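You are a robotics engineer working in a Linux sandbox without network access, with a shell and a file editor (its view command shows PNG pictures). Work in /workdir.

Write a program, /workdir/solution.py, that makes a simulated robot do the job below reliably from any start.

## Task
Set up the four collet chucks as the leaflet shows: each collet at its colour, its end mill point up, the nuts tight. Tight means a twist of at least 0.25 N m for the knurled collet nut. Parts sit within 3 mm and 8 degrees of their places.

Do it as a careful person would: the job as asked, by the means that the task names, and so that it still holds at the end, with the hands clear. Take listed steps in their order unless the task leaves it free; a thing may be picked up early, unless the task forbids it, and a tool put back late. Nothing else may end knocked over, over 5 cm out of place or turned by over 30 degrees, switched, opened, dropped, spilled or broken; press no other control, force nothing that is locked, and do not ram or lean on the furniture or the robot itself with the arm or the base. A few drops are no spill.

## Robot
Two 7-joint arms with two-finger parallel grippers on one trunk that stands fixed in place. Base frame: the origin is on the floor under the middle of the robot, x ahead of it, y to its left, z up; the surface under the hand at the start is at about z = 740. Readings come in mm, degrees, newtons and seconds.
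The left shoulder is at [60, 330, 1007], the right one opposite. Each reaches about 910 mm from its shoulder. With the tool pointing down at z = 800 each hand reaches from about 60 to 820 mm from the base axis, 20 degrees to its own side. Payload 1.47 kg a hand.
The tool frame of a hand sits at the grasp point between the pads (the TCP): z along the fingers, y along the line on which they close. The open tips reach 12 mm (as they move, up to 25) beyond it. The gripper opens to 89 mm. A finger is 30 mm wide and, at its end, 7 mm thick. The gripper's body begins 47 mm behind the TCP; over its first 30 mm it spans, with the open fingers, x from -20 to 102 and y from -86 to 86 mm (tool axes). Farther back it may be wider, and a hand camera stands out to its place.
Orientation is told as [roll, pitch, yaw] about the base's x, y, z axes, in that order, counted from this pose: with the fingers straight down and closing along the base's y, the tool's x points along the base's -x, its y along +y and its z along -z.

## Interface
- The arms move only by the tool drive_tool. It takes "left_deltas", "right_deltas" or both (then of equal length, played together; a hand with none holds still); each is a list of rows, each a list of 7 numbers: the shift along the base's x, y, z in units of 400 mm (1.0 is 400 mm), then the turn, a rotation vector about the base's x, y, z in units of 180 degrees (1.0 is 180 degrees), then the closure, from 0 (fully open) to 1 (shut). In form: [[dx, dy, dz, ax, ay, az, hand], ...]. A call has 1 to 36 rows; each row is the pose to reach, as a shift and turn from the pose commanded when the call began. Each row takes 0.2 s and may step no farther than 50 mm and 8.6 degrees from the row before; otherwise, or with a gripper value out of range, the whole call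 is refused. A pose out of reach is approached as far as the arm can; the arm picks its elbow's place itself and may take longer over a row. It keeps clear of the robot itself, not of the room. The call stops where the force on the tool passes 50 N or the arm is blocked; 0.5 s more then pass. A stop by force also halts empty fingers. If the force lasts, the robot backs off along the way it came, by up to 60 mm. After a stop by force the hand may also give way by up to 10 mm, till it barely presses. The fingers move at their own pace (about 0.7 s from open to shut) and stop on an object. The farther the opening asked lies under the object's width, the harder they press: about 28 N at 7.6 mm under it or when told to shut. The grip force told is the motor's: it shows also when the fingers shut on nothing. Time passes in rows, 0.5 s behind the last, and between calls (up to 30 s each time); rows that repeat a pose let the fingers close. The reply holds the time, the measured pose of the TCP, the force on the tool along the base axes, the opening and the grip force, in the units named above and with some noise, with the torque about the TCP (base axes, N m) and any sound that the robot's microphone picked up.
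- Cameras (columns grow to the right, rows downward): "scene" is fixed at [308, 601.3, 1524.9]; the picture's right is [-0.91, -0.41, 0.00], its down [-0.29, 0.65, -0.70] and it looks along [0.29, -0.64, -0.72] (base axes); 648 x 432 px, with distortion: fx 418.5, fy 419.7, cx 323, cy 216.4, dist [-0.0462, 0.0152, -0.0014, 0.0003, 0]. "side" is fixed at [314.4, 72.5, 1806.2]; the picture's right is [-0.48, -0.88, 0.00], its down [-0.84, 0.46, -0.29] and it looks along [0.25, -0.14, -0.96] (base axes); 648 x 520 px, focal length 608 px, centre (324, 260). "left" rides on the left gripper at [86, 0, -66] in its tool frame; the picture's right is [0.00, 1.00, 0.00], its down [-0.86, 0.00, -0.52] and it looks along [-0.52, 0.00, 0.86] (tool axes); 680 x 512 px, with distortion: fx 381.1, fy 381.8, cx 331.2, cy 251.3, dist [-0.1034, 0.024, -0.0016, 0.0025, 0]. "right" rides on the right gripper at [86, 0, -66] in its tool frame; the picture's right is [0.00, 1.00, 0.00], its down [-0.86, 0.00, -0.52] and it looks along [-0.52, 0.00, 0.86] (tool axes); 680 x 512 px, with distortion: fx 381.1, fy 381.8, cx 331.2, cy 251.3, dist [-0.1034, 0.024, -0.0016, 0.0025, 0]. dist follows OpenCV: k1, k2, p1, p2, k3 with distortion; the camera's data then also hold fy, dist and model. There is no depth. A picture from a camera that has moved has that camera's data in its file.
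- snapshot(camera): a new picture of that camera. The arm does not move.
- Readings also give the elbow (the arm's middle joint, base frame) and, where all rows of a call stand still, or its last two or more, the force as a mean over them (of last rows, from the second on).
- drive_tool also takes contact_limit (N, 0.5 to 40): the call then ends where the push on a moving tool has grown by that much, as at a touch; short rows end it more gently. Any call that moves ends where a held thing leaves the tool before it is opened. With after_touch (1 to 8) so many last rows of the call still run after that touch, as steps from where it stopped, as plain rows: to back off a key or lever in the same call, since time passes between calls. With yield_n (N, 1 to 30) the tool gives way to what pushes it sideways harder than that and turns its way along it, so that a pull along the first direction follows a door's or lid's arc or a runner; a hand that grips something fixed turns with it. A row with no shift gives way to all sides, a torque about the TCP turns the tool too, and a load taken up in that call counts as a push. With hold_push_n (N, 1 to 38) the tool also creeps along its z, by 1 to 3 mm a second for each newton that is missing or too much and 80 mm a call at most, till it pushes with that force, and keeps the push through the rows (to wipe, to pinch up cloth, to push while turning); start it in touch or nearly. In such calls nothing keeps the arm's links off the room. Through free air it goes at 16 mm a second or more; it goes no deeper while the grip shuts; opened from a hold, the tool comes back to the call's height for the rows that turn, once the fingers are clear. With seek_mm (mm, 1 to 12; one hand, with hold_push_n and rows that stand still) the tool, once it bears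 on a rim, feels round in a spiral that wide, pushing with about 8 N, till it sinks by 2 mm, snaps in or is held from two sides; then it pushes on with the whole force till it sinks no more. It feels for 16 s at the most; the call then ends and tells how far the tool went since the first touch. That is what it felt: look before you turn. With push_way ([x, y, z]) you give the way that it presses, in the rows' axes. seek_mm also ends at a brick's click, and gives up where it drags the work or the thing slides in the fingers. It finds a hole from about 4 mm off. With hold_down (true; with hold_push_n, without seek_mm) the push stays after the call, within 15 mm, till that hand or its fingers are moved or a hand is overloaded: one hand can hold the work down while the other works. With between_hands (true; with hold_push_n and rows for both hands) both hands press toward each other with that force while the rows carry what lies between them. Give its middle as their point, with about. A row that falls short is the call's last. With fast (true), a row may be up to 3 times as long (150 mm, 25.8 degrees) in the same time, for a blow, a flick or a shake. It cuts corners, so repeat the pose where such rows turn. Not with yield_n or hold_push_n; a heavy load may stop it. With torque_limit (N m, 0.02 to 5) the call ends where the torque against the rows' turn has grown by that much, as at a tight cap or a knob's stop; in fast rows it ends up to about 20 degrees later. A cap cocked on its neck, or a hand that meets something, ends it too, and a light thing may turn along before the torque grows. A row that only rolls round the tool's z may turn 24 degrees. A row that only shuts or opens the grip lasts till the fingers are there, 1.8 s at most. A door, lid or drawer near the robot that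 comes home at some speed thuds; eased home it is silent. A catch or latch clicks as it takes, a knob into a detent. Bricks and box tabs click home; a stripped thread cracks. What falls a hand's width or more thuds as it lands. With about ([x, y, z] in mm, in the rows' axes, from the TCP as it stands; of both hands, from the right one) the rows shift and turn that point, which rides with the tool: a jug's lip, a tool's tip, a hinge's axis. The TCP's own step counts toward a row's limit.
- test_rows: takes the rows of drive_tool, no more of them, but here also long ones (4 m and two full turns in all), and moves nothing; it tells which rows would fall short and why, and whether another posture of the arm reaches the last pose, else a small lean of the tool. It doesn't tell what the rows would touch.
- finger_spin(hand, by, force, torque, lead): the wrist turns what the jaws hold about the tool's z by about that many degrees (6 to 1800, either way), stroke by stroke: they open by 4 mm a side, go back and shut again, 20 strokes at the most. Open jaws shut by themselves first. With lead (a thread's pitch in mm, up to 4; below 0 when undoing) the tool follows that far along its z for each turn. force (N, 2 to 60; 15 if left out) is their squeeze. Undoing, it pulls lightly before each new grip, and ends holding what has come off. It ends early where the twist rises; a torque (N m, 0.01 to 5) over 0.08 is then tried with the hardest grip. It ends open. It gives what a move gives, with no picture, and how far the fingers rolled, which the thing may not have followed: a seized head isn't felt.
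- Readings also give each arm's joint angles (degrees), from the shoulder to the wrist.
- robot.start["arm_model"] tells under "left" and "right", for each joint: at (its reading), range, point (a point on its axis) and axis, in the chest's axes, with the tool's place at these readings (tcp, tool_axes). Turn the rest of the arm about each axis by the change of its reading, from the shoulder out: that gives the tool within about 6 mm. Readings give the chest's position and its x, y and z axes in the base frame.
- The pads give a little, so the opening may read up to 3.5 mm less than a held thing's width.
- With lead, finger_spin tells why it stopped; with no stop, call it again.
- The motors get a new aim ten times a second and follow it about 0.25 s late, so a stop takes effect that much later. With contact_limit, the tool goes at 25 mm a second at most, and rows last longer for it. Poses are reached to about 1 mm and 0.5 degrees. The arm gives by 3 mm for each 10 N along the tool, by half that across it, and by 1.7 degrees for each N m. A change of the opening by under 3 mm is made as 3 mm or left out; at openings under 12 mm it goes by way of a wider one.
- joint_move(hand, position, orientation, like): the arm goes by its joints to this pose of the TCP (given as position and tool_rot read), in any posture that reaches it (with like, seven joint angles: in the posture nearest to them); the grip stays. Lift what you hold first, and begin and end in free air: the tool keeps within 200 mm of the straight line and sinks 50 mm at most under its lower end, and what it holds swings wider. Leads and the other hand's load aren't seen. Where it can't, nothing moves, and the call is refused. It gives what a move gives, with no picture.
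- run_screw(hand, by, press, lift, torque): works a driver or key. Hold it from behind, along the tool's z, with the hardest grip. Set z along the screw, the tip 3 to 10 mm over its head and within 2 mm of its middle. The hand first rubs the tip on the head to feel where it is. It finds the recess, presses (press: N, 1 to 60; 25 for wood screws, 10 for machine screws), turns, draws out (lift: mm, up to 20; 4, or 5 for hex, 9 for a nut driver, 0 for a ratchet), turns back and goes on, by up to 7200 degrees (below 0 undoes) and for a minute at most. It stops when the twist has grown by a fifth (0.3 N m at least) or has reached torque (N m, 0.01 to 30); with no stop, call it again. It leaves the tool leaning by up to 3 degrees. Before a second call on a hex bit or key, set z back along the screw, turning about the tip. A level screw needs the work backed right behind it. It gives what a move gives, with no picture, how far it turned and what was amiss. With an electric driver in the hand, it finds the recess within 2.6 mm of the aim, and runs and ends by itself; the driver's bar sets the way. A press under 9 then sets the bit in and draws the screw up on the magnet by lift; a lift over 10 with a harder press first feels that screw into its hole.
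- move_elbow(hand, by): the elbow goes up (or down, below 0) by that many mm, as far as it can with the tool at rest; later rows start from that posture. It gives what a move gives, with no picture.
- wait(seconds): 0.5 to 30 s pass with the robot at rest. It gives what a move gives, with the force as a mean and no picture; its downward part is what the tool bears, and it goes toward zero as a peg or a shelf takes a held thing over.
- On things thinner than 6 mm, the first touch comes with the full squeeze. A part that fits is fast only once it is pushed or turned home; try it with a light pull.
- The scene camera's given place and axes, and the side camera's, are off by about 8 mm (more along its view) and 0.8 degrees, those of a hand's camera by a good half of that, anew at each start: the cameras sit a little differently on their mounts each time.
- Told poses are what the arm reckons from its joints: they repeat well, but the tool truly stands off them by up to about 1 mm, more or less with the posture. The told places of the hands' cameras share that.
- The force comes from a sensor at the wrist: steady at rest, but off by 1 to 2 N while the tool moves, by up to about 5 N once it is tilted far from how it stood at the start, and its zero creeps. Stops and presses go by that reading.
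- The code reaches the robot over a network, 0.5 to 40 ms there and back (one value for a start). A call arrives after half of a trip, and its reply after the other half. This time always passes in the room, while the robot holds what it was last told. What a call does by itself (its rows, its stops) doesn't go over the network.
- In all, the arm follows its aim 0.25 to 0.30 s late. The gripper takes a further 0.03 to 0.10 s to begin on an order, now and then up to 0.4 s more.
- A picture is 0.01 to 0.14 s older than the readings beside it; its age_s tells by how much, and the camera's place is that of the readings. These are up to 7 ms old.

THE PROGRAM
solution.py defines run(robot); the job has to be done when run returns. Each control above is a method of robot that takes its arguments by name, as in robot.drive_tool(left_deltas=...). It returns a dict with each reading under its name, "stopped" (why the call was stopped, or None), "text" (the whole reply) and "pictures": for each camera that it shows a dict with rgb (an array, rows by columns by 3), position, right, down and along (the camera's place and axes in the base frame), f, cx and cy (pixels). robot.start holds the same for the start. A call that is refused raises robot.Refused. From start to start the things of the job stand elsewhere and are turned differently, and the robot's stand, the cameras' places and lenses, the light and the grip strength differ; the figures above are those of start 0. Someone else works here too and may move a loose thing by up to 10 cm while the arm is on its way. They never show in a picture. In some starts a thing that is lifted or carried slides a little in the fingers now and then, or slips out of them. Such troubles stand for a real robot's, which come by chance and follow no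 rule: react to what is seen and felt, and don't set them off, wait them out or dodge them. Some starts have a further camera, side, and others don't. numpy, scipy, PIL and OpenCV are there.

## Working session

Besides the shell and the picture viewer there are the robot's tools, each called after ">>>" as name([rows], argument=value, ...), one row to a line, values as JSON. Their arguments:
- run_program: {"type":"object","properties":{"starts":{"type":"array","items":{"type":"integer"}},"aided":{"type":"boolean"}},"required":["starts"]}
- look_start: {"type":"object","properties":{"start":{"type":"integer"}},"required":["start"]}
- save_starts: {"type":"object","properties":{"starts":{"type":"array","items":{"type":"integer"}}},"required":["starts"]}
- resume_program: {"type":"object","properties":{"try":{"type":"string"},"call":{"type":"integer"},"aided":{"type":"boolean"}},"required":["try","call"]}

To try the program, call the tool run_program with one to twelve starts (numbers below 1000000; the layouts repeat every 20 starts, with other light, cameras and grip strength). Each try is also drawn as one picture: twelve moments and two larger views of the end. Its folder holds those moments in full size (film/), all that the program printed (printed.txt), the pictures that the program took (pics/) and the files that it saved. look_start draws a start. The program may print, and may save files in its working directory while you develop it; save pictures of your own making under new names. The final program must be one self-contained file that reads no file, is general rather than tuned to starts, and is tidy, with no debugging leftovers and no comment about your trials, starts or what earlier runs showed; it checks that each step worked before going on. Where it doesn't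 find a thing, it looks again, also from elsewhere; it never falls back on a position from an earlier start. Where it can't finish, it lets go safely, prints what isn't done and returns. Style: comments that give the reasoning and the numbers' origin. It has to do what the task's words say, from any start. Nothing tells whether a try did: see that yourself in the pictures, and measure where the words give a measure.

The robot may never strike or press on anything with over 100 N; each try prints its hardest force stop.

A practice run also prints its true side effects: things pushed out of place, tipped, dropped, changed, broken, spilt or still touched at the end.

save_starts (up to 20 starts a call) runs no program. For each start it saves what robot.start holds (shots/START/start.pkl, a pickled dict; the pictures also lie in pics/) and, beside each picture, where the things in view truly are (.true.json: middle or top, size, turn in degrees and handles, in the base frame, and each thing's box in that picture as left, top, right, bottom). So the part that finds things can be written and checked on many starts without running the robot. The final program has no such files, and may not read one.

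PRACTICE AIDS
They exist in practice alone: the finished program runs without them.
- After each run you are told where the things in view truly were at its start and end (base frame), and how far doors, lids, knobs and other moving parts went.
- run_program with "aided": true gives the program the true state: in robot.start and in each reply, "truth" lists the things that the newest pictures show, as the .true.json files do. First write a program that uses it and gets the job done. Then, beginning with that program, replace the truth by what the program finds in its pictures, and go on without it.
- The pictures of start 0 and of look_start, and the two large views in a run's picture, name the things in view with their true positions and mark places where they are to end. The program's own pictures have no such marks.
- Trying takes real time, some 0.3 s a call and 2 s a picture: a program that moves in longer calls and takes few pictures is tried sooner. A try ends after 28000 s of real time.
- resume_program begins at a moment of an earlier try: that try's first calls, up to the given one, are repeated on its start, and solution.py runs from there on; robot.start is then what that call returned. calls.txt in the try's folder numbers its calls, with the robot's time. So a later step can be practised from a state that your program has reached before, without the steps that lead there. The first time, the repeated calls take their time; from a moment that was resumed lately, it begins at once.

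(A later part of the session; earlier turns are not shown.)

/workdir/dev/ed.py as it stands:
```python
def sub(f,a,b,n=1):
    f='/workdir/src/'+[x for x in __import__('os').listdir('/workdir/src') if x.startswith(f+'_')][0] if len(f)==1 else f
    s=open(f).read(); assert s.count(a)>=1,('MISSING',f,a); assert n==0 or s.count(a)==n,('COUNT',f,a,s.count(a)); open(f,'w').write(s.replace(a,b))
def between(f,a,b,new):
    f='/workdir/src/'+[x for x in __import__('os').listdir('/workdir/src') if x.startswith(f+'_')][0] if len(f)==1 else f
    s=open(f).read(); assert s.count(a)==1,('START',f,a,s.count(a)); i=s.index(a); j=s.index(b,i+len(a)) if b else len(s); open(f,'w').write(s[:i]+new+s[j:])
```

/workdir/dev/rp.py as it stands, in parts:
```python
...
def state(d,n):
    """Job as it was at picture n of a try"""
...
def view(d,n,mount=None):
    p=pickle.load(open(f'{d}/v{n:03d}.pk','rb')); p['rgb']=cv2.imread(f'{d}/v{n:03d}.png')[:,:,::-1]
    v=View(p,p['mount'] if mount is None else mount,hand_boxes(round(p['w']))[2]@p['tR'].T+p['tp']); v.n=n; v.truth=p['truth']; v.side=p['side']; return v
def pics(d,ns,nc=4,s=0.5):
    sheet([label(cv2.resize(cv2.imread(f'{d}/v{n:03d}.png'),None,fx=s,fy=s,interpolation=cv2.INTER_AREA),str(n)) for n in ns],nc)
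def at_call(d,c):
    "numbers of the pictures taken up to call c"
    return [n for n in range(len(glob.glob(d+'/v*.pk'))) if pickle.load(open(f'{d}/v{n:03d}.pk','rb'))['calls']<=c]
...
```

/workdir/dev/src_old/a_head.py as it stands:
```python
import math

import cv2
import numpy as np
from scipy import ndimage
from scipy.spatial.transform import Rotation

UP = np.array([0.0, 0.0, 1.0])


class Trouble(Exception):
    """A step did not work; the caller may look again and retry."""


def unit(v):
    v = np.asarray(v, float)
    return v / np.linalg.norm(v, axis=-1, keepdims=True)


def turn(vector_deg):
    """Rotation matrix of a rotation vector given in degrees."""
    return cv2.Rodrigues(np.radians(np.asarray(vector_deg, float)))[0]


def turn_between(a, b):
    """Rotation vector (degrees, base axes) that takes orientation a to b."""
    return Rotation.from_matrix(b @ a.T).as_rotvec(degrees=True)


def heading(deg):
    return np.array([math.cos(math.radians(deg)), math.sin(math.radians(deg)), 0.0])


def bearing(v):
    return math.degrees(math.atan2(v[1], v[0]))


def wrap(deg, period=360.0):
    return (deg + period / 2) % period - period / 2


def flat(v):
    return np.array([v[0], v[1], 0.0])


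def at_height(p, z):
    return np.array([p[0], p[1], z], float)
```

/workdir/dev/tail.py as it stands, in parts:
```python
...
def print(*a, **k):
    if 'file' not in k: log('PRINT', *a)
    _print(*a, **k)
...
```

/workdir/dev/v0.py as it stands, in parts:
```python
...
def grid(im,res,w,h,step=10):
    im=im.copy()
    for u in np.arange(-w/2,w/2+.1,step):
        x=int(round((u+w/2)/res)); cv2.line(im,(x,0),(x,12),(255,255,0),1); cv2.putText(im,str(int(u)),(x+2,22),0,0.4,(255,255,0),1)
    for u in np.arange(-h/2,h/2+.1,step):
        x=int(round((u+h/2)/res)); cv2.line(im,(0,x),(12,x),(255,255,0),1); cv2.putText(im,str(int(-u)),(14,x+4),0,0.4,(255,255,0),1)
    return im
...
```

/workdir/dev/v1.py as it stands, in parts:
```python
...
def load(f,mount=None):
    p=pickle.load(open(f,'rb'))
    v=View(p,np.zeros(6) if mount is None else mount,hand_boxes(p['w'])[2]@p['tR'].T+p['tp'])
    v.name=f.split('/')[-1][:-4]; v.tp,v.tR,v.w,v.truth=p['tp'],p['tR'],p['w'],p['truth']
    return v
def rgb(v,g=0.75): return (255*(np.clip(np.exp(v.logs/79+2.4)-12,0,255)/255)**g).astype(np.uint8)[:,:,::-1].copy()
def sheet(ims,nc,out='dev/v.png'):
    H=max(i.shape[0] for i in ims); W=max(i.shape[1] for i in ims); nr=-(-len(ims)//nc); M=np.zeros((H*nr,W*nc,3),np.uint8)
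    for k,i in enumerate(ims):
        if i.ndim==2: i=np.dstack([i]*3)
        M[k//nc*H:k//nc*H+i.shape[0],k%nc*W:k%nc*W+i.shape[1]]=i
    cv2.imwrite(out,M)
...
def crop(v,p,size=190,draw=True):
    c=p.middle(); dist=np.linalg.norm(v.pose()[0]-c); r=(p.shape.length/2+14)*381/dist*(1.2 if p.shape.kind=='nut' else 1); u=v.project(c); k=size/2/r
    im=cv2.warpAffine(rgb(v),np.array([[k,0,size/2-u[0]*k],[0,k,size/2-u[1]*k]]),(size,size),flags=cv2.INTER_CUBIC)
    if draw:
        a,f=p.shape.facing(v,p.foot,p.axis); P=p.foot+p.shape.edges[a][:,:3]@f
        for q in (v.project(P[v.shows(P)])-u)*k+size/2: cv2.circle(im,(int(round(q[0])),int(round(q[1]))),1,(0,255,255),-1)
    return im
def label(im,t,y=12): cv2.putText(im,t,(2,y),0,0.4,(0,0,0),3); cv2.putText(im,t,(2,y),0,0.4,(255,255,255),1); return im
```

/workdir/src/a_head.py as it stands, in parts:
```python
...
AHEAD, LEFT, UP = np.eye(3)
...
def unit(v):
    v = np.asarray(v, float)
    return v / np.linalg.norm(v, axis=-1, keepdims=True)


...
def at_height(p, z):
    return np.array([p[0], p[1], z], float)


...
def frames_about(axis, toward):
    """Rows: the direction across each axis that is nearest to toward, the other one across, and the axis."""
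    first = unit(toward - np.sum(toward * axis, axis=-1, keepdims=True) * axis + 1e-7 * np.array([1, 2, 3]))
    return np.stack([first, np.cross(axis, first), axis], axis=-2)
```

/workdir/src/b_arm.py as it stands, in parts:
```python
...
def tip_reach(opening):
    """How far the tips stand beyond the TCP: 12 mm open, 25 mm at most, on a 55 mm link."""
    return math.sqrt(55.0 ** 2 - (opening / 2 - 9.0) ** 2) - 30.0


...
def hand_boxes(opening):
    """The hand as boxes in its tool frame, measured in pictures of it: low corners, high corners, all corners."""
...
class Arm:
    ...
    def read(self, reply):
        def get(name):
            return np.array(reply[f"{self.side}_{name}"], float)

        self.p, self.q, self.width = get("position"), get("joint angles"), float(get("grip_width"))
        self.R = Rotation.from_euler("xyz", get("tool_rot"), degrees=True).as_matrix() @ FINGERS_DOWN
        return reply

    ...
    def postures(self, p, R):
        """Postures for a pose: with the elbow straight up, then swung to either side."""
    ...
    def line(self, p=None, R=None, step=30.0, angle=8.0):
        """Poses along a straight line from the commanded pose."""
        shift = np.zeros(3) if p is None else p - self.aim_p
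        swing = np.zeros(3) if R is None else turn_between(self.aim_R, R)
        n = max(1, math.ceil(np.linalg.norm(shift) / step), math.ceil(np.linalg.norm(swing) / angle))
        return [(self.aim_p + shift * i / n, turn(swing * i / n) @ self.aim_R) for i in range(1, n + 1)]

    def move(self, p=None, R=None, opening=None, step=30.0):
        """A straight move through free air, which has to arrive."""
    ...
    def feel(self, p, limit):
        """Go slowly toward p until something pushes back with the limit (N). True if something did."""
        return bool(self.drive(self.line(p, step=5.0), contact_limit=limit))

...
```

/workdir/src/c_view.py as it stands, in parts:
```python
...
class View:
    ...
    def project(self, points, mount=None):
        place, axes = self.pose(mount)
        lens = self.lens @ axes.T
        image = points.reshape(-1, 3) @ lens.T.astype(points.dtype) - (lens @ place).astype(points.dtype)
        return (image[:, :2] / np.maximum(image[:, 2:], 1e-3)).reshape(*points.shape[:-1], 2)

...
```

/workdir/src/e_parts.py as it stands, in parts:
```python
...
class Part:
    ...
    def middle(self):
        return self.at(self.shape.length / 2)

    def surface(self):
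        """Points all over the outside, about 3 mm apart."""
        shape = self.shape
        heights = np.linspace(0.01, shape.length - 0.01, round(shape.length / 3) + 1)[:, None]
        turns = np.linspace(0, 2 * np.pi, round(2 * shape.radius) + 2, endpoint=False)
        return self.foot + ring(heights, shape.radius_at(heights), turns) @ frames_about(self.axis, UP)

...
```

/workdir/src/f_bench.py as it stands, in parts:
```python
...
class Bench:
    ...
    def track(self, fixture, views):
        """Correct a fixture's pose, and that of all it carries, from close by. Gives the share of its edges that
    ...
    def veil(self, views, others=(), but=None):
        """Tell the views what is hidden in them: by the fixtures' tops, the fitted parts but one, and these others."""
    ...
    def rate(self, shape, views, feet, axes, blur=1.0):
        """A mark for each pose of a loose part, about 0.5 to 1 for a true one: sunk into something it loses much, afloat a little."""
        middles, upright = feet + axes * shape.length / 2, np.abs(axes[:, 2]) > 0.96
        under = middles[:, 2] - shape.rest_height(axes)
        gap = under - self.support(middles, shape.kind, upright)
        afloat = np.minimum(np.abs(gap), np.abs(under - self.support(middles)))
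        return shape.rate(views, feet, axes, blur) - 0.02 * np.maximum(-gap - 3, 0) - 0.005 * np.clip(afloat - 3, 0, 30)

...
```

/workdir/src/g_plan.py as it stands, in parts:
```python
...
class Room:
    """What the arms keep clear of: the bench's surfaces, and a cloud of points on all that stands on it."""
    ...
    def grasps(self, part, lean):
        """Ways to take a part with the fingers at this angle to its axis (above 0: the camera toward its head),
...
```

```bash
cd /workdir && cat > dev/t1.py <<'EOF'
exec(open('dev/rp.py').read())
d='runs/016_start7'
for c in (267,321):
    n=at_call(d,c)[-1]
    J,B,a,p=state(d,n)
    print(n,p['calls'],a.p,a.R.T,a.width)
    for q in B.parts:
        if np.linalg.norm(q.middle()[:2]-a.p[:2])<100: print(q.name,q.middle(),q.axis)
    for t in p['truth']:
        if np.linalg.norm(np.array(t['centre'][:2])-a.p[:2])<100: print('T',t['name'],t['centre'],t.get('tilt'),t.get('size'))
    stop={267:[608.2,-259.9,792.5],321:[607.3,-260.3,800.2]}[c]
    for q in B.parts:
        P=(q.surface()-stop)@a.R
        low,high,_=hand_boxes(round(a.width))
        g=np.maximum(low[:,None]-P,P-high[:,None]).max(axis=2)
        if g.min()<15:
            i,j=np.unravel_index(g.argmin(),g.shape); print('gap',q.name,q.middle(),g.min(),'box',i,P[j],'tip',tip_reach(a.width))
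EOF
python3 dev/t1.py
```

```text
72 267 [ 607.9 -260.9  837.3] [[-0.69 -0.66 -0.3 ]
 [-0.69  0.72  0.  ]
 [ 0.22  0.21 -0.95]] 36.8
nut [ 571.75 -227.5   767.  ] [0. 0. 1.]
nut [ 571.47 -295.51  767.  ] [0. 0. 1.]
yellow mill [ 697.06 -228.36  777.5 ] [0. 0. 1.]
blue mill [ 697.32 -296.15  787.5 ] [0. 0. 1.]
green collet [ 627.36 -242.18  767.65] [-0.7  -0.68  0.22]
T eight millimetre end mill [697.0, -228.0, 777.0] 0 [8.0, 8.0, 63.0]
T green collet [627.0, -242.0, 767.0] 80 [25.0, 25.0, 34.0]
T twelve millimetre end mill [697.0, -296.0, 787.0] 0 [12.0, 12.0, 83.0]
T knurled collet nut [571.0, -228.0, 767.0] 0 [42.0, 42.0, 22.0]
T knurled collet nut [571.0, -296.0, 767.0] 0 [42.0, 42.0, 22.0]
gap nut [ 571.75 -227.5   767.  ] 8.979552406267786 box 6 [-1.69 42.48  8.12] tip 24.190774122538606
gap green collet [ 627.36 -242.18  767.65] 5.361321657752111 box 5 [ -4.92 -13.14  25.26] tip 24.190774122538606
93 321 [ 607.  -261.4  837.4] [[-0.69 -0.66 -0.31]
 [-0.69  0.72 -0.  ]
 [ 0.22  0.21 -0.95]] 45.5
nut [ 571.23 -295.28  767.  ] [0. 0. 1.]
nut [ 570.61 -227.34  767.  ] [0. 0. 1.]
yellow mill [ 696.68 -227.71  777.5 ] [0. 0. 1.]
blue mill [ 696.94 -295.61  787.5 ] [0. 0. 1.]
green collet [ 627.36 -242.26  767.33] [-0.71 -0.68  0.21]
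T eight millimetre end mill [697.0, -228.0, 777.0] 0 [8.0, 8.0, 63.0]
T green collet [627.0, -242.0, 767.0] 80 [25.0, 25.0, 34.0]
T twelve millimetre end mill [697.0, -296.0, 787.0] 0 [12.0, 12.0, 83.0]
T knurled collet nut [570.0, -228.0, 767.0] 0 [42.0, 42.0, 22.0]
T knurled collet nut [571.0, -296.0, 767.0] 0 [42.0, 42.0, 22.0]
gap nut [ 570.61 -227.34  767.  ] 6.187577257590249 box 4 [10.63 37.19 28.9 ] tip 23.25352101035198
gap green collet [ 627.36 -242.26  767.33] 9.65701479404991 box 5 [ -4.55 -13.34  30.75] tip 23.25352101035198
```

```bash
cd /workdir && grep -h "contact_limit" runs/016_start7/log.txt | sed 's/l changed by.*//; s/  */ /g' | cut -c1-150; echo; grep -h -B1 "met something" runs/016_start*/log.txt | grep contact_limit | sed 's/l changed by.*//; s/  */ /g' | cut -c1-150
```

```text
 87 127.7 drive_tool {'contact_limit': 6.0} [680.8, 95.6, 853.9] F [0.1, 0.0, -4.5] M [0.0, -0.04, 0.0] w 31.5 
 106 155.9 drive_tool {'contact_limit': 6.0} [627.8, 51.1, 854.9] F [-0.2, 0.3, -2.6] M [-0.06, -0.04, 0.0] w 31.5 
 126 194.7 drive_tool {'contact_limit': 6.0} [573.3, 5.6, 854.6] F [0.5, 0.1, -2.8] M [0.01, -0.02, -0.01] w 31.5 
 153 240.8 drive_tool {'contact_limit': 6.0} [518.6, -38.6, 860.1] F [-0.3, 0.3, -4.5] M [-0.02, -0.03, 0.0] w 30.8 
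 177 284.3 drive_tool {'contact_limit': 4.0} [678.4, 94.3, 884.8] F [0.3, 0.3, 0.3] M [-0.04, 0.04, -0.01] w 25.2 
 202 323.6 drive_tool {'contact_limit': 4.0} [624.6, 49.5, 884.9] F [-0.5, 0.7, 0.0] M [-0.07, 0.05, -0.02] w 24.8 
 269 418.7 drive_tool {'contact_limit': 3.5} [608.2, -259.9, 792.5] F [0.3, 0.2, 0.3] M [-0.03, 0.04, 0.0] w 36.8 
 323 492.8 drive_tool {'contact_limit': 3.5} [607.3, -260.3, 800.2] F [0.2, -0.3, 0.6] M [0.0, 0.05, 0.01] w 45.5 
 377 570.8 drive_tool {'contact_limit': 3.5} [608.3, -260.9, 793.8] F [-0.1, -0.1, 1.2] M [0.0, 0.07, 0.03] w 45.1 
 435 651.5 drive_tool {'contact_limit': 3.5} [608.4, -260.6, 793.0] F [0.7, -0.1, 1.1] M [-0.04, 0.11, 0.01] w 45.5 
 493 735.4 drive_tool {'contact_limit': 3.5} [608.1, -260.0, 792.1] F [0.3, -0.1, 0.8] M [-0.01, 0.05, 0.01] w 44.8 
 547 813.0 drive_tool {'contact_limit': 3.5} [608.5, -261.1, 791.1] F [0.9, -0.1, 1.9] M [0.0, 0.06, -0.02] w 45.5 
 606 888.1 drive_tool {'contact_limit': 4.0} [519.9, -38.7, 883.5] F [0.4, 0.1, 0.8] M [0.02, 0.03, -0.01] w 24.5 
 622 915.1 drive_tool {'contact_limit': 3.0} [678.7, 91.2, 931.0] F [0.5, 0.0, 1.0] M [-0.05, 0.05, 0.03] w 5.9 
 644 946.6 drive_tool {'contact_limit': 3.0} [626.3, 48.1, 901.6] F [0.1, 0.1, 1.1] M [-0.03, 0.01, 0.01] w 8.0 
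1031 1454.3 drive_tool {'contact_limit': 4.0} [679.0, 97.6, 887.2] F [-0.3, 0.0, -0.1] M [-0.04, -0.09, -0.01] w 41.6 
1061 1608.2 drive_tool {'contact_limit': 4.0} [627.6, 51.0, 881.0] F [0.5, -0.2, 0.8] M [0.01, 0.08, 0.0] w 41.6 
```

```bash
cd /workdir && cat > dev/t1.py <<'EOF'
exec(open('dev/rp.py').read())
d='runs/016_start7'
J,B,a,p=state(d,72)
ims=[]
stop=np.array([608.2,-259.9,792.5])
for n in (69,70,71,72):
    v=view(d,n); im=rgb(v)
    C=hand_boxes(37)[2]@a.R.T+stop
    for k in (4,7):
        P=v.project(C[k])
        for i,j in itertools.combinations(range(8),2):
            if bin(i^j).count('1')==1: cv2.line(im,tuple(np.int32(P[i])),tuple(np.int32(P[j])),(0,255,255),1)
    u=v.project(np.array([610,-255,765.]))
    k=2.0; S=640
    ims.append(label(cv2.warpAffine(im,np.array([[k,0,S/2-u[0]*k],[0,k,240-u[1]*k]]),(S,480),flags=cv2.INTER_CUBIC),str(n)))
sheet(ims,2)
EOF
python3 dev/t1.py
```

```text
(no output)
```

View /workdir/dev/v.png

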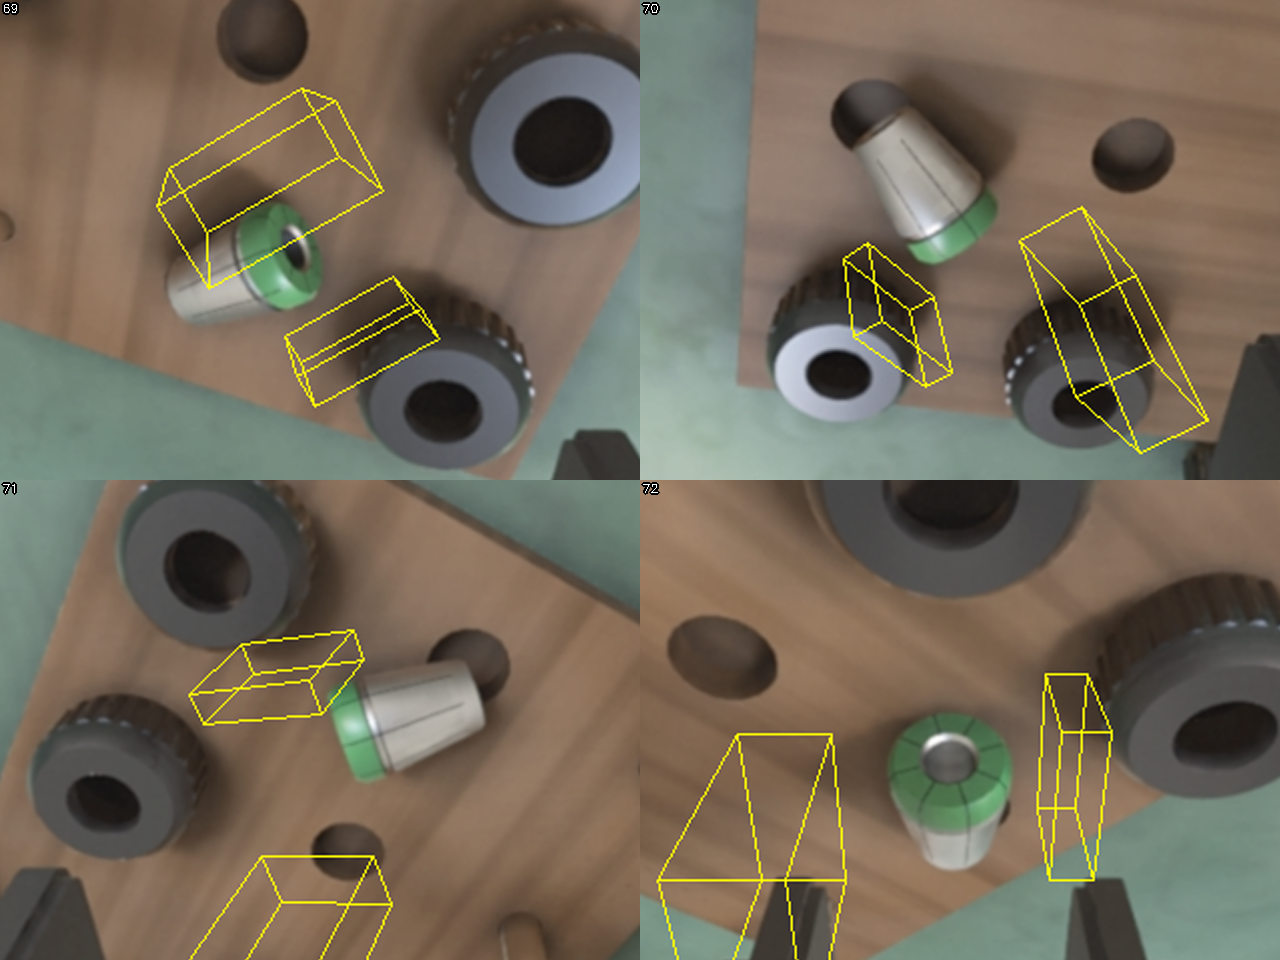

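```bash
cd /workdir && ls runs/016_start7 | grep -v "^v[0-9]"; sed -n '266,272p;321,324p' runs/016_start7/calls.txt | cut -c1-700
```

```text
bench.pk
calls.txt
film
film.png
log.txt
printed.txt
solution.py
start.pk
266 414.8 s drive_tool
267 414.9 s snapshot
268 415.7 s drive_tool
269 418.7 s drive_tool
270 419.7 s drive_tool
271 420.5 s drive_tool
272 423.7 s joint_move
321 489.6 s snapshot
322 490.4 s drive_tool
323 492.8 s drive_tool
324 493.8 s drive_tool
```

```bash
cd /workdir && cp solution.py dev/sol_016.py && cat src/a_head.py src/b_arm.py > solution.py && cat >> solution.py <<'EOF'

def run(robot):
    import pickle
    class S: pass
    r = S(); r.start = dict(pickle.load(open('/workdir/runs/016_start7/start.pk','rb'))); 
    for k, v in robot.start.items():
        if k != 'arm_model': r.start[k] = v
    r.drive_tool = robot.drive_tool
    a = Arm(r, 'right'); a.opening = 36.4
    np.set_printoptions(precision=1, suppress=True)
    print(a.p, a.q, a.width)
    top = a.p.copy(); goal = np.array([608.6, -260.0, 786.7])
    for k in range(3):
        t = a.feel(goal, 3.5); print('feel', t, a.p, a.q)
        a.move(top)
    a.move(at_height(goal, 802))
    for z in np.arange(800, 785, -1.5):
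        rows = [[*((at_height(goal, z) - a.aim_p) / 400), 0, 0, 0, 1 - 36.4 / 89]] * 3
        rep = a.read(robot.drive_tool(right_deltas=rows)); a.aim_p = at_height(goal, z)
        print(z, a.p, rep['right_force'], rep['right_moment'], rep['stopped'])
    robot.snapshot(camera='right'); robot.snapshot(camera='scene')
EOF
```

```text
(no output)
```

>>> resume_program(try="016_start7", call=268)

```text
start 7: the program ran to its end; ended at 440 s after 19 calls; force stops 0; side effects: collet nut is still touched; picture: runs/017_start7/film.png
truly, at the start (base frame, mm): setting block middle [601.0, 29.0, 774.0], turned -140.0 degrees; collet chuck middle [580.0, 310.0, 808.0], turned 90.0 degrees; red collet middle [637.0, -296.0, 763.0], turned 90.0 degrees; six millimetre end mill middle [697.0, -364.0, 774.0], turned 90.0 degrees; collet chuck middle [499.0, 258.0, 792.0], turned -130.0 degrees; yellow collet middle [761.0, -504.0, 757.0], turned -94.0 degrees; eight millimetre end mill middle [697.0, -228.0, 777.0], turned 90.0 degrees; collet chuck middle [660.0, 310.0, 808.0], turned -180.0 degrees; green collet middle [637.0, -228.0, 763.0], turned 90.0 degrees; ten millimetre end mill middle [697.0, -432.0, 782.0], turned 90.0 degrees; collet chuck middle [660.0, 230.0, 808.0], turned 90.0 degrees; blue collet middle [637.0, -364.0, 763.0], turned 90.0 degrees; twelve millimetre end mill middle [697.0, -296.0, 787.0], turned 90.0 degrees; knurled collet nut middle [571.0, -228.0, 767.0], turned 90.0 degrees; knurled collet nut middle [571.0, -296.0, 767.0], turned 90.0 degrees; knurled collet nut middle [527.0, -367.0, 760.0], turned -65.0 degrees
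truly, at the end (base frame, mm): setting block middle [601.0, 29.0, 774.0], turned -140.0 degrees; collet chuck middle [681.0, 96.0, 806.0], turned 41.0 degrees; red collet middle [681.0, 96.0, 850.0], turned 65.0 degrees; six millimetre end mill middle [697.0, -364.0, 774.0], turned 90.0 degrees; collet chuck middle [520.0, -38.0, 806.0], turned -141.0 degrees; yellow collet middle [628.0, 52.0, 850.0], turned -10.0 degrees; eight millimetre end mill middle [697.0, -228.0, 777.0], turned 90.0 degrees; collet chuck middle [627.0, 52.0, 806.0], turned -141.0 degrees; green collet middle [627.0, -242.0, 767.0], turned 106.0 degrees; ten millimetre end mill middle [697.0, -432.0, 782.0], turned 90.0 degrees; collet chuck middle [574.0, 7.0, 806.0], turned 39.0 degrees; blue collet middle [637.0, -364.0, 763.0], turned 90.0 degrees; twelve millimetre end mill middle [697.0, -296.0, 787.0], turned 90.0 degrees; knurled collet nut middle [569.0, -227.0, 767.0], turned 89.0 degrees; knurled collet nut middle [571.0, -296.0, 767.0], turned 90.0 degrees; knurled collet nut middle [527.0, -367.0, 760.0], turned -65.0 degrees
[ 607.9 -260.6  837.1] [  8.3  18.2  -3.3 121.1  25.   29.1 120.7] 36.8
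feel True [ 607.8 -259.5  792.6] [  4.7  23.7   1.3 121.5  27.1  23.  118.1]
feel True [ 609.4 -260.1  790.6] [  5.1  24.2   0.8 121.1  27.5  23.  117.7]
feel True [ 609.3 -259.7  789.9] [  5.6  24.3   0.4 121.1  28.   22.9 117.3]
800.0 [ 609.  -260.2  800.1] [0.3, 0.2, 0.4] [-0.03, 0.04, 0.01] None
798.5 [ 609.1 -260.4  799.2] [0.1, 0.0, 0.2] [-0.01, 0.0, 0.0] None
797.0 [ 609.2 -260.4  797.2] [0.1, 0.1, 0.3] [-0.01, 0.01, 0.0] None
795.5 [ 609.  -260.5  796.2] [0.2, 0.1, 0.3] [-0.02, 0.03, 0.0] None
794.0 [ 609.2 -260.4  793.9] [0.1, 0.3, 0.2] [-0.04, 0.0, 0.0] None
792.5 [ 609.2 -260.5  792.8] [0.0, 0.1, 0.6] [-0.03, 0.01, 0.0] None
791.0 [ 608.2 -260.3  790.8] [0.1, 0.1, 0.3] [-0.02, 0.0, 0.0] None
789.5 [ 608.5 -260.3  790.3] [0.5, 0.0, 1.0] [-0.02, 0.01, -0.01] None
788.0 [ 608.8 -260.4  789.9] [0.1, -0.2, 3.3] [0.02, 0.11, 0.02] None
786.5 [ 609.3 -260.5  789.8] [-1.1, -0.5, 5.6] [0.1, 0.19, 0.06] None
```

```bash
cd /workdir && rm -rf runs/017_start7/pics && python3 - <<'EOF'
exec(open('dev/ed.py').read())
sub('a','''    first = unit(toward - np.sum(toward * axis, axis=-1, keepdims=True) * axis + 1e-7 * np.array([1, 2, 3]))
''','''    toward = toward + 1e-6 * np.array([1, 2, 3])   # never quite along the axis
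    first = unit(toward - np.sum(toward * axis, axis=-1, keepdims=True) * axis)
''')
EOF
python3 dev/t1.py; ls dev; sed -n 1,60p dev/ex26.py
```

```text
acc.pk
base0.py
cal.pk
cams.py
cand0.pk
cand1.pk
chart.py
dbg.py
ed.py
ex1.py
ex10.py
ex11.py
ex12.py
ex13.py
ex14.py
ex15.py
ex16.py
ex17.py
ex18.py
ex19.py
ex2.py
ex20.py
ex21.py
ex22.py
ex23.py
ex24.py
ex25.py
ex26.py
ex3.py
ex4.py
ex5.py
ex6.py
ex7.py
ex8.py
ex9.py
fk.py
handview.py
inst.pk
lg.sh
list.py
list2.py
m0.png
m1.png
m2.png
m3.png
m4.png
mk.sh
mm.py
mont.py
mount16_left.npy
mount16_right.npy
r0.pk
r1.pk
rp.py
sol_016.py
src_old
t1.py
t2.py
t3.py
t4.py
t5.py
tail.py
v.png
v0.py
v1.py
v2.png
exec(open('dev/v1.py').read())
class Rb: pass
M=pickle.load(open('dev/cal.pk','rb'))
d=sys.argv[1]; r=Rb(); r.start=pickle.load(open(f'shots/0/start.pkl','rb')); J=Job(r); B=J.bench
V,fx=scene(d,'so'); B.fixtures={f.name:f for f in fx}; B.measure(V); B.take_stock(V)
t=time.time(); room=Room(B); print('reach',J.block_reach()); G=room.block_goals(J.arms,COMFORT); print(B.fixtures['block'].pose,G[:3],time.time()-t)
if G:
    for a in J.arms: s=room.block_hold(a,G[0]); print(a.side,s and (s.cost,s.p,s.q),time.time()-t)
    B.fixtures['block'].pose=G[0]
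for kind in KINDS:
    for k in range(4):
        p=next(p for p in B.parts if p.name==part_name(kind,k) and p.socket is None); t=time.time(); pl=J.plan(p,k); how='direct'
        if not pl: pl=J.plan(p,None); how='regrasp'
        if pl:
            a,s,g=pl; t1=time.time(); rt=next(Room(B).routes(a,s),None)
            print(p.name,p.middle().round(),p.axis[2].round(1),how,a.side,round(s.cost,1),s.q.round(),'lean',round(g.lean()),g.foot,g.opening,'t',round(t1-t,1),round(time.time()-t1,1),rt and (rt[0].cost,len(rt[1]),round(rt[2].cost)))
        else: print(p.name,p.middle(),'NO PLAN',time.time()-t)
        p.socket=k; p.foot=B.seat(kind,k); p.axis=UP
```

```bash
cd /workdir && sed -n '495,630p' runs/016_start7/log.txt | grep -v "ODD\|posture off\|locate\|park \|bring_block\|survey\|advance" | sed 's/l changed by.*//; s/  */ /g' | cut -c1-250
```

```text
 647 948.6 = (right [c0.5 [ 697.1 -295.7 831.9] z[ 0 0 -10] q[ 3 37 0 79 0 64 -75]] G(blue mill foot[-0. -0. 85.9] ax[ 0. 0. -57.3] o32)) 
 647 948.6 take right [c0.5 [ 697.1 -295.7 831.9] z[ 0 0 -10] q[ 3 37 0 79 0 64 -75]] G(blue mill foot[-0. -0. 85.9] ax[ 0. 0. -57.3] o32)
 650 951.7 track = 0.84 tray[ 635.5 -329.6 89.8] 
 650 951.7 confirm 0.46 [ 0.3 -0.1 0. ] err[ 0.6 -0.8 0.5] T0
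 653 956.5 close_on = None w11.5 off[0. 0.3 0.6] 
 654 957.9 put_in right 3
 655 960.0 joint_move {} [609.5, -128.0, 949.1] F [-0.7, -1.1, -0.4] M [0.12, -0.08, 0.04] w 0.0 stopped (right hand): the held thing left the tool; the commanded pose is now the measured one 
 655 960.0 PRINT mill for the blue socket: the part slipped out of the right hand; looking again
 701 1007.7 take_stock = None <blue mill [766.7 -62.5 749.2] t84 s0.84> <nut [ 580.4 -485. 751. ] t0 s0.80> <nut [ 527.1 -367.1 760. ] t30 s0.80> <green collet [ 627.9 -241.7 766.3] t81 s0.74> | weakest 0.71 missing {} cpu5.8
 701 1007.7 inspect <blue mill [766.7 -62.5 749.2] t84 s0.84>
 708 1024.6 take_stock = None <nut [ 580.4 -485. 751. ] t0 s0.80> <nut [ 527.1 -367.1 760. ] t30 s0.80> <green collet [ 627.9 -241.7 766.3] t81 s0.74> <blue mill [767.7 -62.6 746. ] t86 s0.82> | weakest 0.71 missing {} 
 708 1024.6 plan <blue mill [767.7 -62.6 746. ] t86 s0.82!> 3
 708 1024.6 plan <blue mill [767.7 -62.6 746. ] t86 s0.82!> None
 708 1024.6 PRINT mill for the blue socket: no hand gets at the blue mill; looking again
 749 1073.3 take_stock = None <blue mill [768.1 -62.8 744.5] t91 s0.82> <nut [ 526.7 -366.7 759.9] t30 s0.80> <nut [ 579.9 -484.8 751. ] t0 s0.78> <green collet [ 627.9 -241.7 767. ] t81 s0.73> | weakest 0.75 missing {} cpu5.6
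 749 1073.3 inspect <blue mill [768.1 -62.8 744.5] t91 s0.82>
 756 1090.0 take_stock = None <nut [ 526.7 -366.7 759.9] t30 s0.80> <nut [ 579.9 -484.8 751. ] t0 s0.78> <green collet [ 627.9 -241.7 767. ] t81 s0.73> <blue mill [767. -62.9 748.9] t87 s0.81> | weakest 0.75 missing {} 
 756 1090.0 plan <blue mill [767. -62.9 748.9] t87 s0.81!> 3
 756 1090.0 = (right [c20.8 [760.8 -63.2 771.9] z[ 3 0 -10] q[ 23 54 0 65 -9 48 -71]] G(blue mill foot[42.2 0. 23.8] ax[-57.3 -0. -0. ] o32)) cpu2.0
 756 1090.0 take right [c20.8 [760.8 -63.2 771.9] z[ 3 0 -10] q[ 23 54 0 65 -9 48 -71]] G(blue mill foot[42.2 0. 23.8] ax[-57.3 -0. -0. ] o32)
 759 1095.4 confirm 0.53 [-0.4 -0.1 0. ] err[-0.4 -1. 2.9] T90
 764 1102.7 PRINT mill for the blue socket: the right hand found 0.0 mm in place of 12.0; looking again
 805 1149.2 take_stock = None <nut [ 526.3 -366.7 759.4] t31 s0.82> <blue mill [780.9 -60.5 745.8] t89 s0.82> <nut [ 579.5 -484.6 751. ] t0 s0.75> <green collet [ 627.8 -241.5 766.7] t80 s0.73> | weakest 0.74 missing {} cpu5.3
 805 1149.2 inspect <blue mill [780.9 -60.5 745.8] t89 s0.82>
 812 1163.6 take_stock = None <nut [ 526.3 -366.7 759.4] t31 s0.82> <nut [ 579.5 -484.6 751. ] t0 s0.75> <green collet [ 627.8 -241.5 766.7] t80 s0.73> <blue mill [781.5 -59.8 746.2] t89 s0.86> | weakest 0.74 missing {} 
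 812 1163.6 plan <blue mill [781.5 -59.8 746.2] t89 s0.86!> 3
 812 1163.6 plan <blue mill [781.5 -59.8 746.2] t89 s0.86!> None
 812 1163.6 PRINT mill for the blue socket: no hand gets at the blue mill; looking again
 858 1215.2 take_stock = None <blue mill [780.5 -59.8 750. ] t86 s0.84> <nut [ 526.9 -366.7 760.2] t31 s0.83> <nut [ 580. -484.6 751. ] t0 s0.81> <green collet [ 627.8 -241.9 766.8] t81 s0.77> | weakest 0.82 missing {} cpu5.6
 858 1215.2 inspect <blue mill [780.5 -59.8 750. ] t86 s0.84>
 865 1229.1 take_stock = None <nut [ 526.9 -366.7 760.2] t31 s0.83> <nut [ 580. -484.6 751. ] t0 s0.81> <green collet [ 627.8 -241.9 766.8] t81 s0.77> <blue mill [781.6 -59.7 745.7] t89 s0.86> | weakest 0.82 missing {} 
 865 1229.1 plan <blue mill [781.6 -59.7 745.7] t89 s0.86!> 3
 865 1229.1 plan <blue mill [781.6 -59.7 745.7] t89 s0.86!> None
 865 1229.1 PRINT mill for the blue socket: no hand gets at the blue mill; looking again
 911 1280.6 take_stock = None <blue mill [777.6 -62.2 758.2] t73 s0.84> <nut [ 580.4 -484.9 751. ] t0 s0.81> <nut [ 527.1 -366.8 759.6] t34 s0.81> <green collet [ 627.9 -241.8 766.4] t81 s0.76> | weakest 0.80 missing {} cpu5.5
 911 1280.6 inspect <blue mill [777.6 -62.2 758.2] t73 s0.84>
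 920 1300.3 take_stock = None <nut [ 580.4 -484.9 751. ] t0 s0.81> <nut [ 527.1 -366.8 759.6] t34 s0.81> <green collet [ 627.9 -241.8 766.4] t81 s0.76> <blue mill [781. -60.1 747.2] t89 s0.88> | weakest 0.80 missing {} 
 920 1300.3 plan <blue mill [781. -60.1 747.2] t89 s0.88!> 3
 920 1300.3 plan <blue mill [781. -60.1 747.2] t89 s0.88!> None
 920 1300.3 PRINT mill for the blue socket: no hand gets at the blue mill; looking again
 962 1348.9 take_stock = None <blue mill [781.3 -59.6 746.1] t90 s0.81> <nut [ 526.5 -366.9 759.3] t30 s0.81> <nut [ 580.2 -485.1 751. ] t0 s0.72> <green collet [ 627.8 -241.5 766.3] t81 s0.72> | weakest 0.67 missing {} cpu5.4
 962 1348.9 inspect <blue mill [781.3 -59.6 746.1] t90 s0.81>
 969 1363.2 take_stock = None <nut [ 526.5 -366.9 759.3] t30 s0.81> <nut [ 580.2 -485.1 751. ] t0 s0.72> <green collet [ 627.8 -241.5 766.3] t81 s0.72> <blue mill [781.9 -59.7 745.6] t89 s0.86> | weakest 0.67 missing {} 
 969 1363.2 plan <blue mill [781.9 -59.7 745.6] t89 s0.86!> 3
 969 1363.2 plan <blue mill [781.9 -59.7 745.6] t89 s0.86!> None
 969 1363.2 PRINT mill for the blue socket: no hand gets at the blue mill; looking again
```

```bash
cd /workdir && cat > dev/t1.py <<'EOF'
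exec(open('dev/rp.py').read())
d='runs/016_start7'
n=at_call(d,812)[-1]+1
J,B,a,p=state(d,n)
m=[q for q in B.parts if q.name=='blue mill'][0]; print(m.middle(),m.axis,B.low,B.high)
lf=B.grid[B.leaflet>0]; print('leaflet',lf.min(0),lf.max(0))
room=Room(B,m)
for lean in range(-165,181,15):
    G=room.grasps(m,lean)
    if G: print(lean,[(round(s.cost,1),s.p.round(),[len(list(a.postures(s.above,s.R))) for a in J.arms]) for s,g in G])
pics(d,[n-3,n-2,n-1],3,0.7)
EOF
python3 dev/t1.py
```

```text
[781.52 -59.81 746.17] [-0.17  0.99  0.02] [ 252. -620.] [950. 600.]
leaflet [ 784. -284.    0.] [956. 188.   0.]
```

View /workdir/dev/v.png

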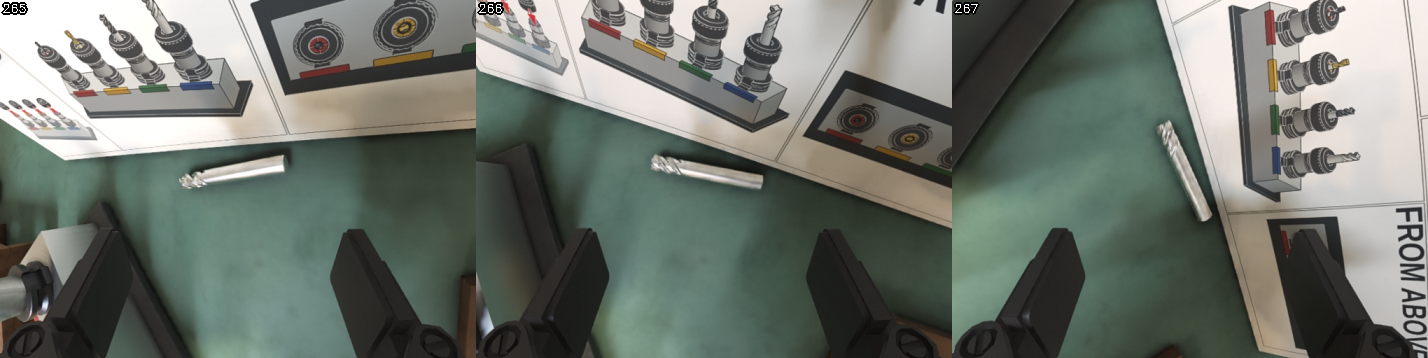

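```bash
cd /workdir && grep -n "PRINT\|END" runs/016_start11/log.txt | cut -c1-200; L=$(grep -n "mill for the red socket: the part slipped" runs/016_start11/log.txt | head -1 | cut -d: -f1); sed -n "$((L-12)),$((L+75))p" runs/016_start11/log.txt | grep -v "ODD\|posture off\|locate\|park \|bring_block\|survey\|advance" | sed 's/l changed by.*//; s/  */ /g' | cut -c1-250
```

```text
342: 285  425.6  PRINT mill for the red socket: the part slipped out of the right hand; looking again
366: 339  497.1  PRINT mill for the red socket: the red mill isn't where it was; looking again
384: 389  562.8  PRINT mill for the red socket: no hand gets at the red mill; looking again
400: 437  629.6  PRINT mill for the red socket: no hand gets at the red mill; looking again
422: 489  696.9  PRINT mill for the red socket: the red mill isn't where it was; looking again
445: 542  767.1  PRINT mill for the red socket: the red mill isn't where it was; looking again
467: 595  836.2  PRINT mill for the red socket: the red mill isn't where it was; looking again
579: 696  976.5  PRINT nut for the yellow socket: the part slipped out of the right hand; looking again
606: 745 1037.7  PRINT nut for the yellow socket: the part slipped out of the right hand; looking again
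723: 871 1384.9  PRINT nut for the blue socket: the right hand found 43.7 mm in place of 42.0; looking again
797: 982 1582.4  PRINT nut for the blue socket: the nut doesn't go into the blue socket; looking again
840:1059 1686.1  PRINT nut for the blue socket: the right arm finds no clear way; looking again
903:1145 1903.2  PRINT Not done: the red chuck, from its mill on.
904:1145 1903.2  END real 2181 cpu 178 MB 342 pictures 350
 278 410.3 plan <red mill [ 696.9 -413.3 774.5] t0 s0.50!> 0
 278 410.3 = (right [c0.3 [ 696.9 -413.3 805.7] z[ 0 0 -10] q[ -7 40 0 79 0 61 -71]] G(red mill foot[-0. -0. 59.7] ax[ 0. 0. -57.3] o26)) cpu5.5
 278 410.3 take right [c0.3 [ 696.9 -413.3 805.7] z[ 0 0 -10] q[ -7 40 0 79 0 61 -71]] G(red mill foot[-0. -0. 59.7] ax[ 0. 0. -57.3] o26)
 281 419.5 track = 0.68 tray[ 636.6 -378.4 89.9] 
 281 419.5 confirm 0.45 [-0.3 0.1 0. ] err[0.5 1.2 0.5] T0
 284 424.0 close_on = None w5.9 off[-0.5 -0.2 -0.2] 
 285 425.6 drive_tool {} [697.4, -413.5, 846.0] F [-0.3, 0.0, 0.1] M [0.01, -0.04, 0.0] w 0.0 stopped in row 4 (right hand): the held thing left the tool; the commanded pose is now the measured one 
 285 425.6 PRINT mill for the red socket: the part slipped out of the right hand; looking again
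 328 474.0 take_stock = None <nut [ 510.3 -364.5 751. ] t0 s0.82> <red mill [ 699.1 -387.8 758.4] t93 s0.78> <nut [ 482. -480.9 751. ] t180 s0.77> | weakest 0.57 missing {} cpu4.1
 328 474.0 inspect <red mill [ 699.1 -387.8 758.4] t93 s0.78>
 336 493.1 take_stock = None <nut [ 510.3 -364.5 751. ] t0 s0.82> <nut [ 482. -480.9 751. ] t180 s0.77> <red mill [ 698.3 -387.6 758.1] t90 s0.74> | weakest 0.57 missing {} 
 336 493.1 plan <red mill [ 698.3 -387.6 758.1] t90 s0.74!> 0
 336 493.1 = (right [c8.8 [ 698.3 -387.6 781.2] z[ 0 0 -10] q[ -5 41 0 80 0 58 -95]] G(red mill foot[-28.5 -0. 23.2] ax[57.3 0. 0. ] o26)) 
 336 493.1 take right [c8.8 [ 698.3 -387.6 781.2] z[ 0 0 -10] q[ -5 41 0 80 0 58 -95]] G(red mill foot[-28.5 -0. 23.2] ax[57.3 0. 0. ] o26)
 339 497.1 track = 0.74 tray[ 635.6 -377.9 90.6] 
 339 497.1 confirm 0.19 [ 0. -0. 0.] err[ 0.4 1. -0.9] T90
 339 497.1 PRINT mill for the red socket: the red mill isn't where it was; looking again
 382 544.6 take_stock = None <nut [ 510.4 -364.4 751. ] t0 s0.83> <nut [ 482. -481.1 751. ] t180 s0.81> <red mill [ 699.4 -387.6 757.7] t94 s0.79> | weakest 0.55 missing {} cpu4.2
 382 544.6 inspect <red mill [ 699.4 -387.6 757.7] t94 s0.79>
 389 562.8 take_stock = None <nut [ 510.4 -364.4 751. ] t0 s0.83> <nut [ 482. -481.1 751. ] t180 s0.81> <red mill [ 698.5 -384.3 756.9] t95 s0.73> | weakest 0.55 missing {} 
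 389 562.8 plan <red mill [ 698.5 -384.3 756.9] t95 s0.73!> 0
 389 562.8 plan <red mill [ 698.5 -384.3 756.9] t95 s0.73!> None
 389 562.8 PRINT mill for the red socket: no hand gets at the red mill; looking again
 430 611.1 take_stock = None <nut [ 482.2 -481.1 751. ] t180 s0.83> <nut [ 510.3 -364.6 751. ] t0 s0.82> <red mill [ 699.7 -386.7 757.3] t94 s0.77> | weakest 0.53 missing {} cpu3.7
 430 611.1 inspect <red mill [ 699.7 -386.7 757.3] t94 s0.77>
 437 629.6 take_stock = None <nut [ 482.2 -481.1 751. ] t180 s0.83> <nut [ 510.3 -364.6 751. ] t0 s0.82> <red mill [ 698.5 -385.6 757.5] t92 s0.78> | weakest 0.53 missing {} 
 437 629.6 plan <red mill [ 698.5 -385.6 757.5] t92 s0.78!> 0
 437 629.6 plan <red mill [ 698.5 -385.6 757.5] t92 s0.78!> None
 437 629.6 PRINT mill for the red socket: no hand gets at the red mill; looking again
 478 674.6 take_stock = None <nut [ 510.2 -364.4 751. ] t0 s0.82> <nut [ 482. -481. 751.] t180 s0.79> <red mill [ 699.4 -387.8 758.4] t92 s0.78> | weakest 0.56 missing {} cpu3.9
 478 674.6 inspect <red mill [ 699.4 -387.8 758.4] t92 s0.78>
 486 693.4 take_stock = None <nut [ 510.2 -364.4 751. ] t0 s0.82> <nut [ 482. -481. 751.] t180 s0.79> <red mill [ 698.8 -385.8 757.5] t91 s0.76> | weakest 0.56 missing {} 
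 486 693.4 plan <red mill [ 698.8 -385.8 757.5] t91 s0.76!> 0
 486 693.4 = (right [c11.6 [ 698.8 -385.7 781.3] z[ 0 0 -10] q[ -5 41 0 80 -1 58 -93]] G(red mill foot[-28.4 -0. 23.8] ax[57.3 0. 0. ] o26)) 
```

```bash
cd /workdir && cat > dev/t1.py <<'EOF'
exec(open('dev/rp.py').read())
d='runs/016_start11'
ims=[]
for c in (339,489,542):
    n=at_call(d,c)[-1]
    J,B,a,p=state(d,n)
    m=[q for q in B.parts if q.name=='red mill'][0]; v=view(d,n); print(n,m.middle(),m.axis,[t['centre'] for t in p['truth'] if 'six' in t['name']])
    B.track(B.fixtures['tray'],[v]); B.veil([v]); print(m.middle(), B.fixtures['tray'].pose)
    print([round(float(m.shape.rate([v],(m.foot+dz*UP)[None],m.axis[None],1.0)[0]),2) for dz in np.arange(-2,3.1,0.5)])
    ims+= [crop(v,m,380), crop(v,m,380,False)]
sheet(ims[::2]+ims[1::2],3)
EOF
python3 dev/t1.py
```

```text
90 [ 698.25 -387.61  758.07] [ 0.01  1.   -0.  ] [[698.0, -387.0, 759.0]]
[ 698.38 -385.99  758.07] [ 635.61 -377.89   90.55]
[0.17, 0.18, 0.19, 0.19, 0.19, 0.18, 0.16, 0.14, 0.13, 0.12, 0.11]
151 [ 698.76 -385.82  757.53] [ 0.02  1.   -0.01] [[698.0, -387.0, 759.0]]
[ 698.74 -384.21  757.53] [ 635.6  -377.91   90.5 ]
[0.16, 0.16, 0.17, 0.17, 0.17, 0.18, 0.19, 0.19, 0.19, 0.18, 0.18]
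172 [ 698.5  -386.62  758.57] [ 0.02  1.   -0.02] [[698.0, -387.0, 759.0]]
[ 698.63 -384.66  758.57] [ 635.7  -377.44   90.62]
[0.2, 0.21, 0.21, 0.21, 0.21, 0.21, 0.2, 0.19, 0.18, 0.16, 0.15]
```

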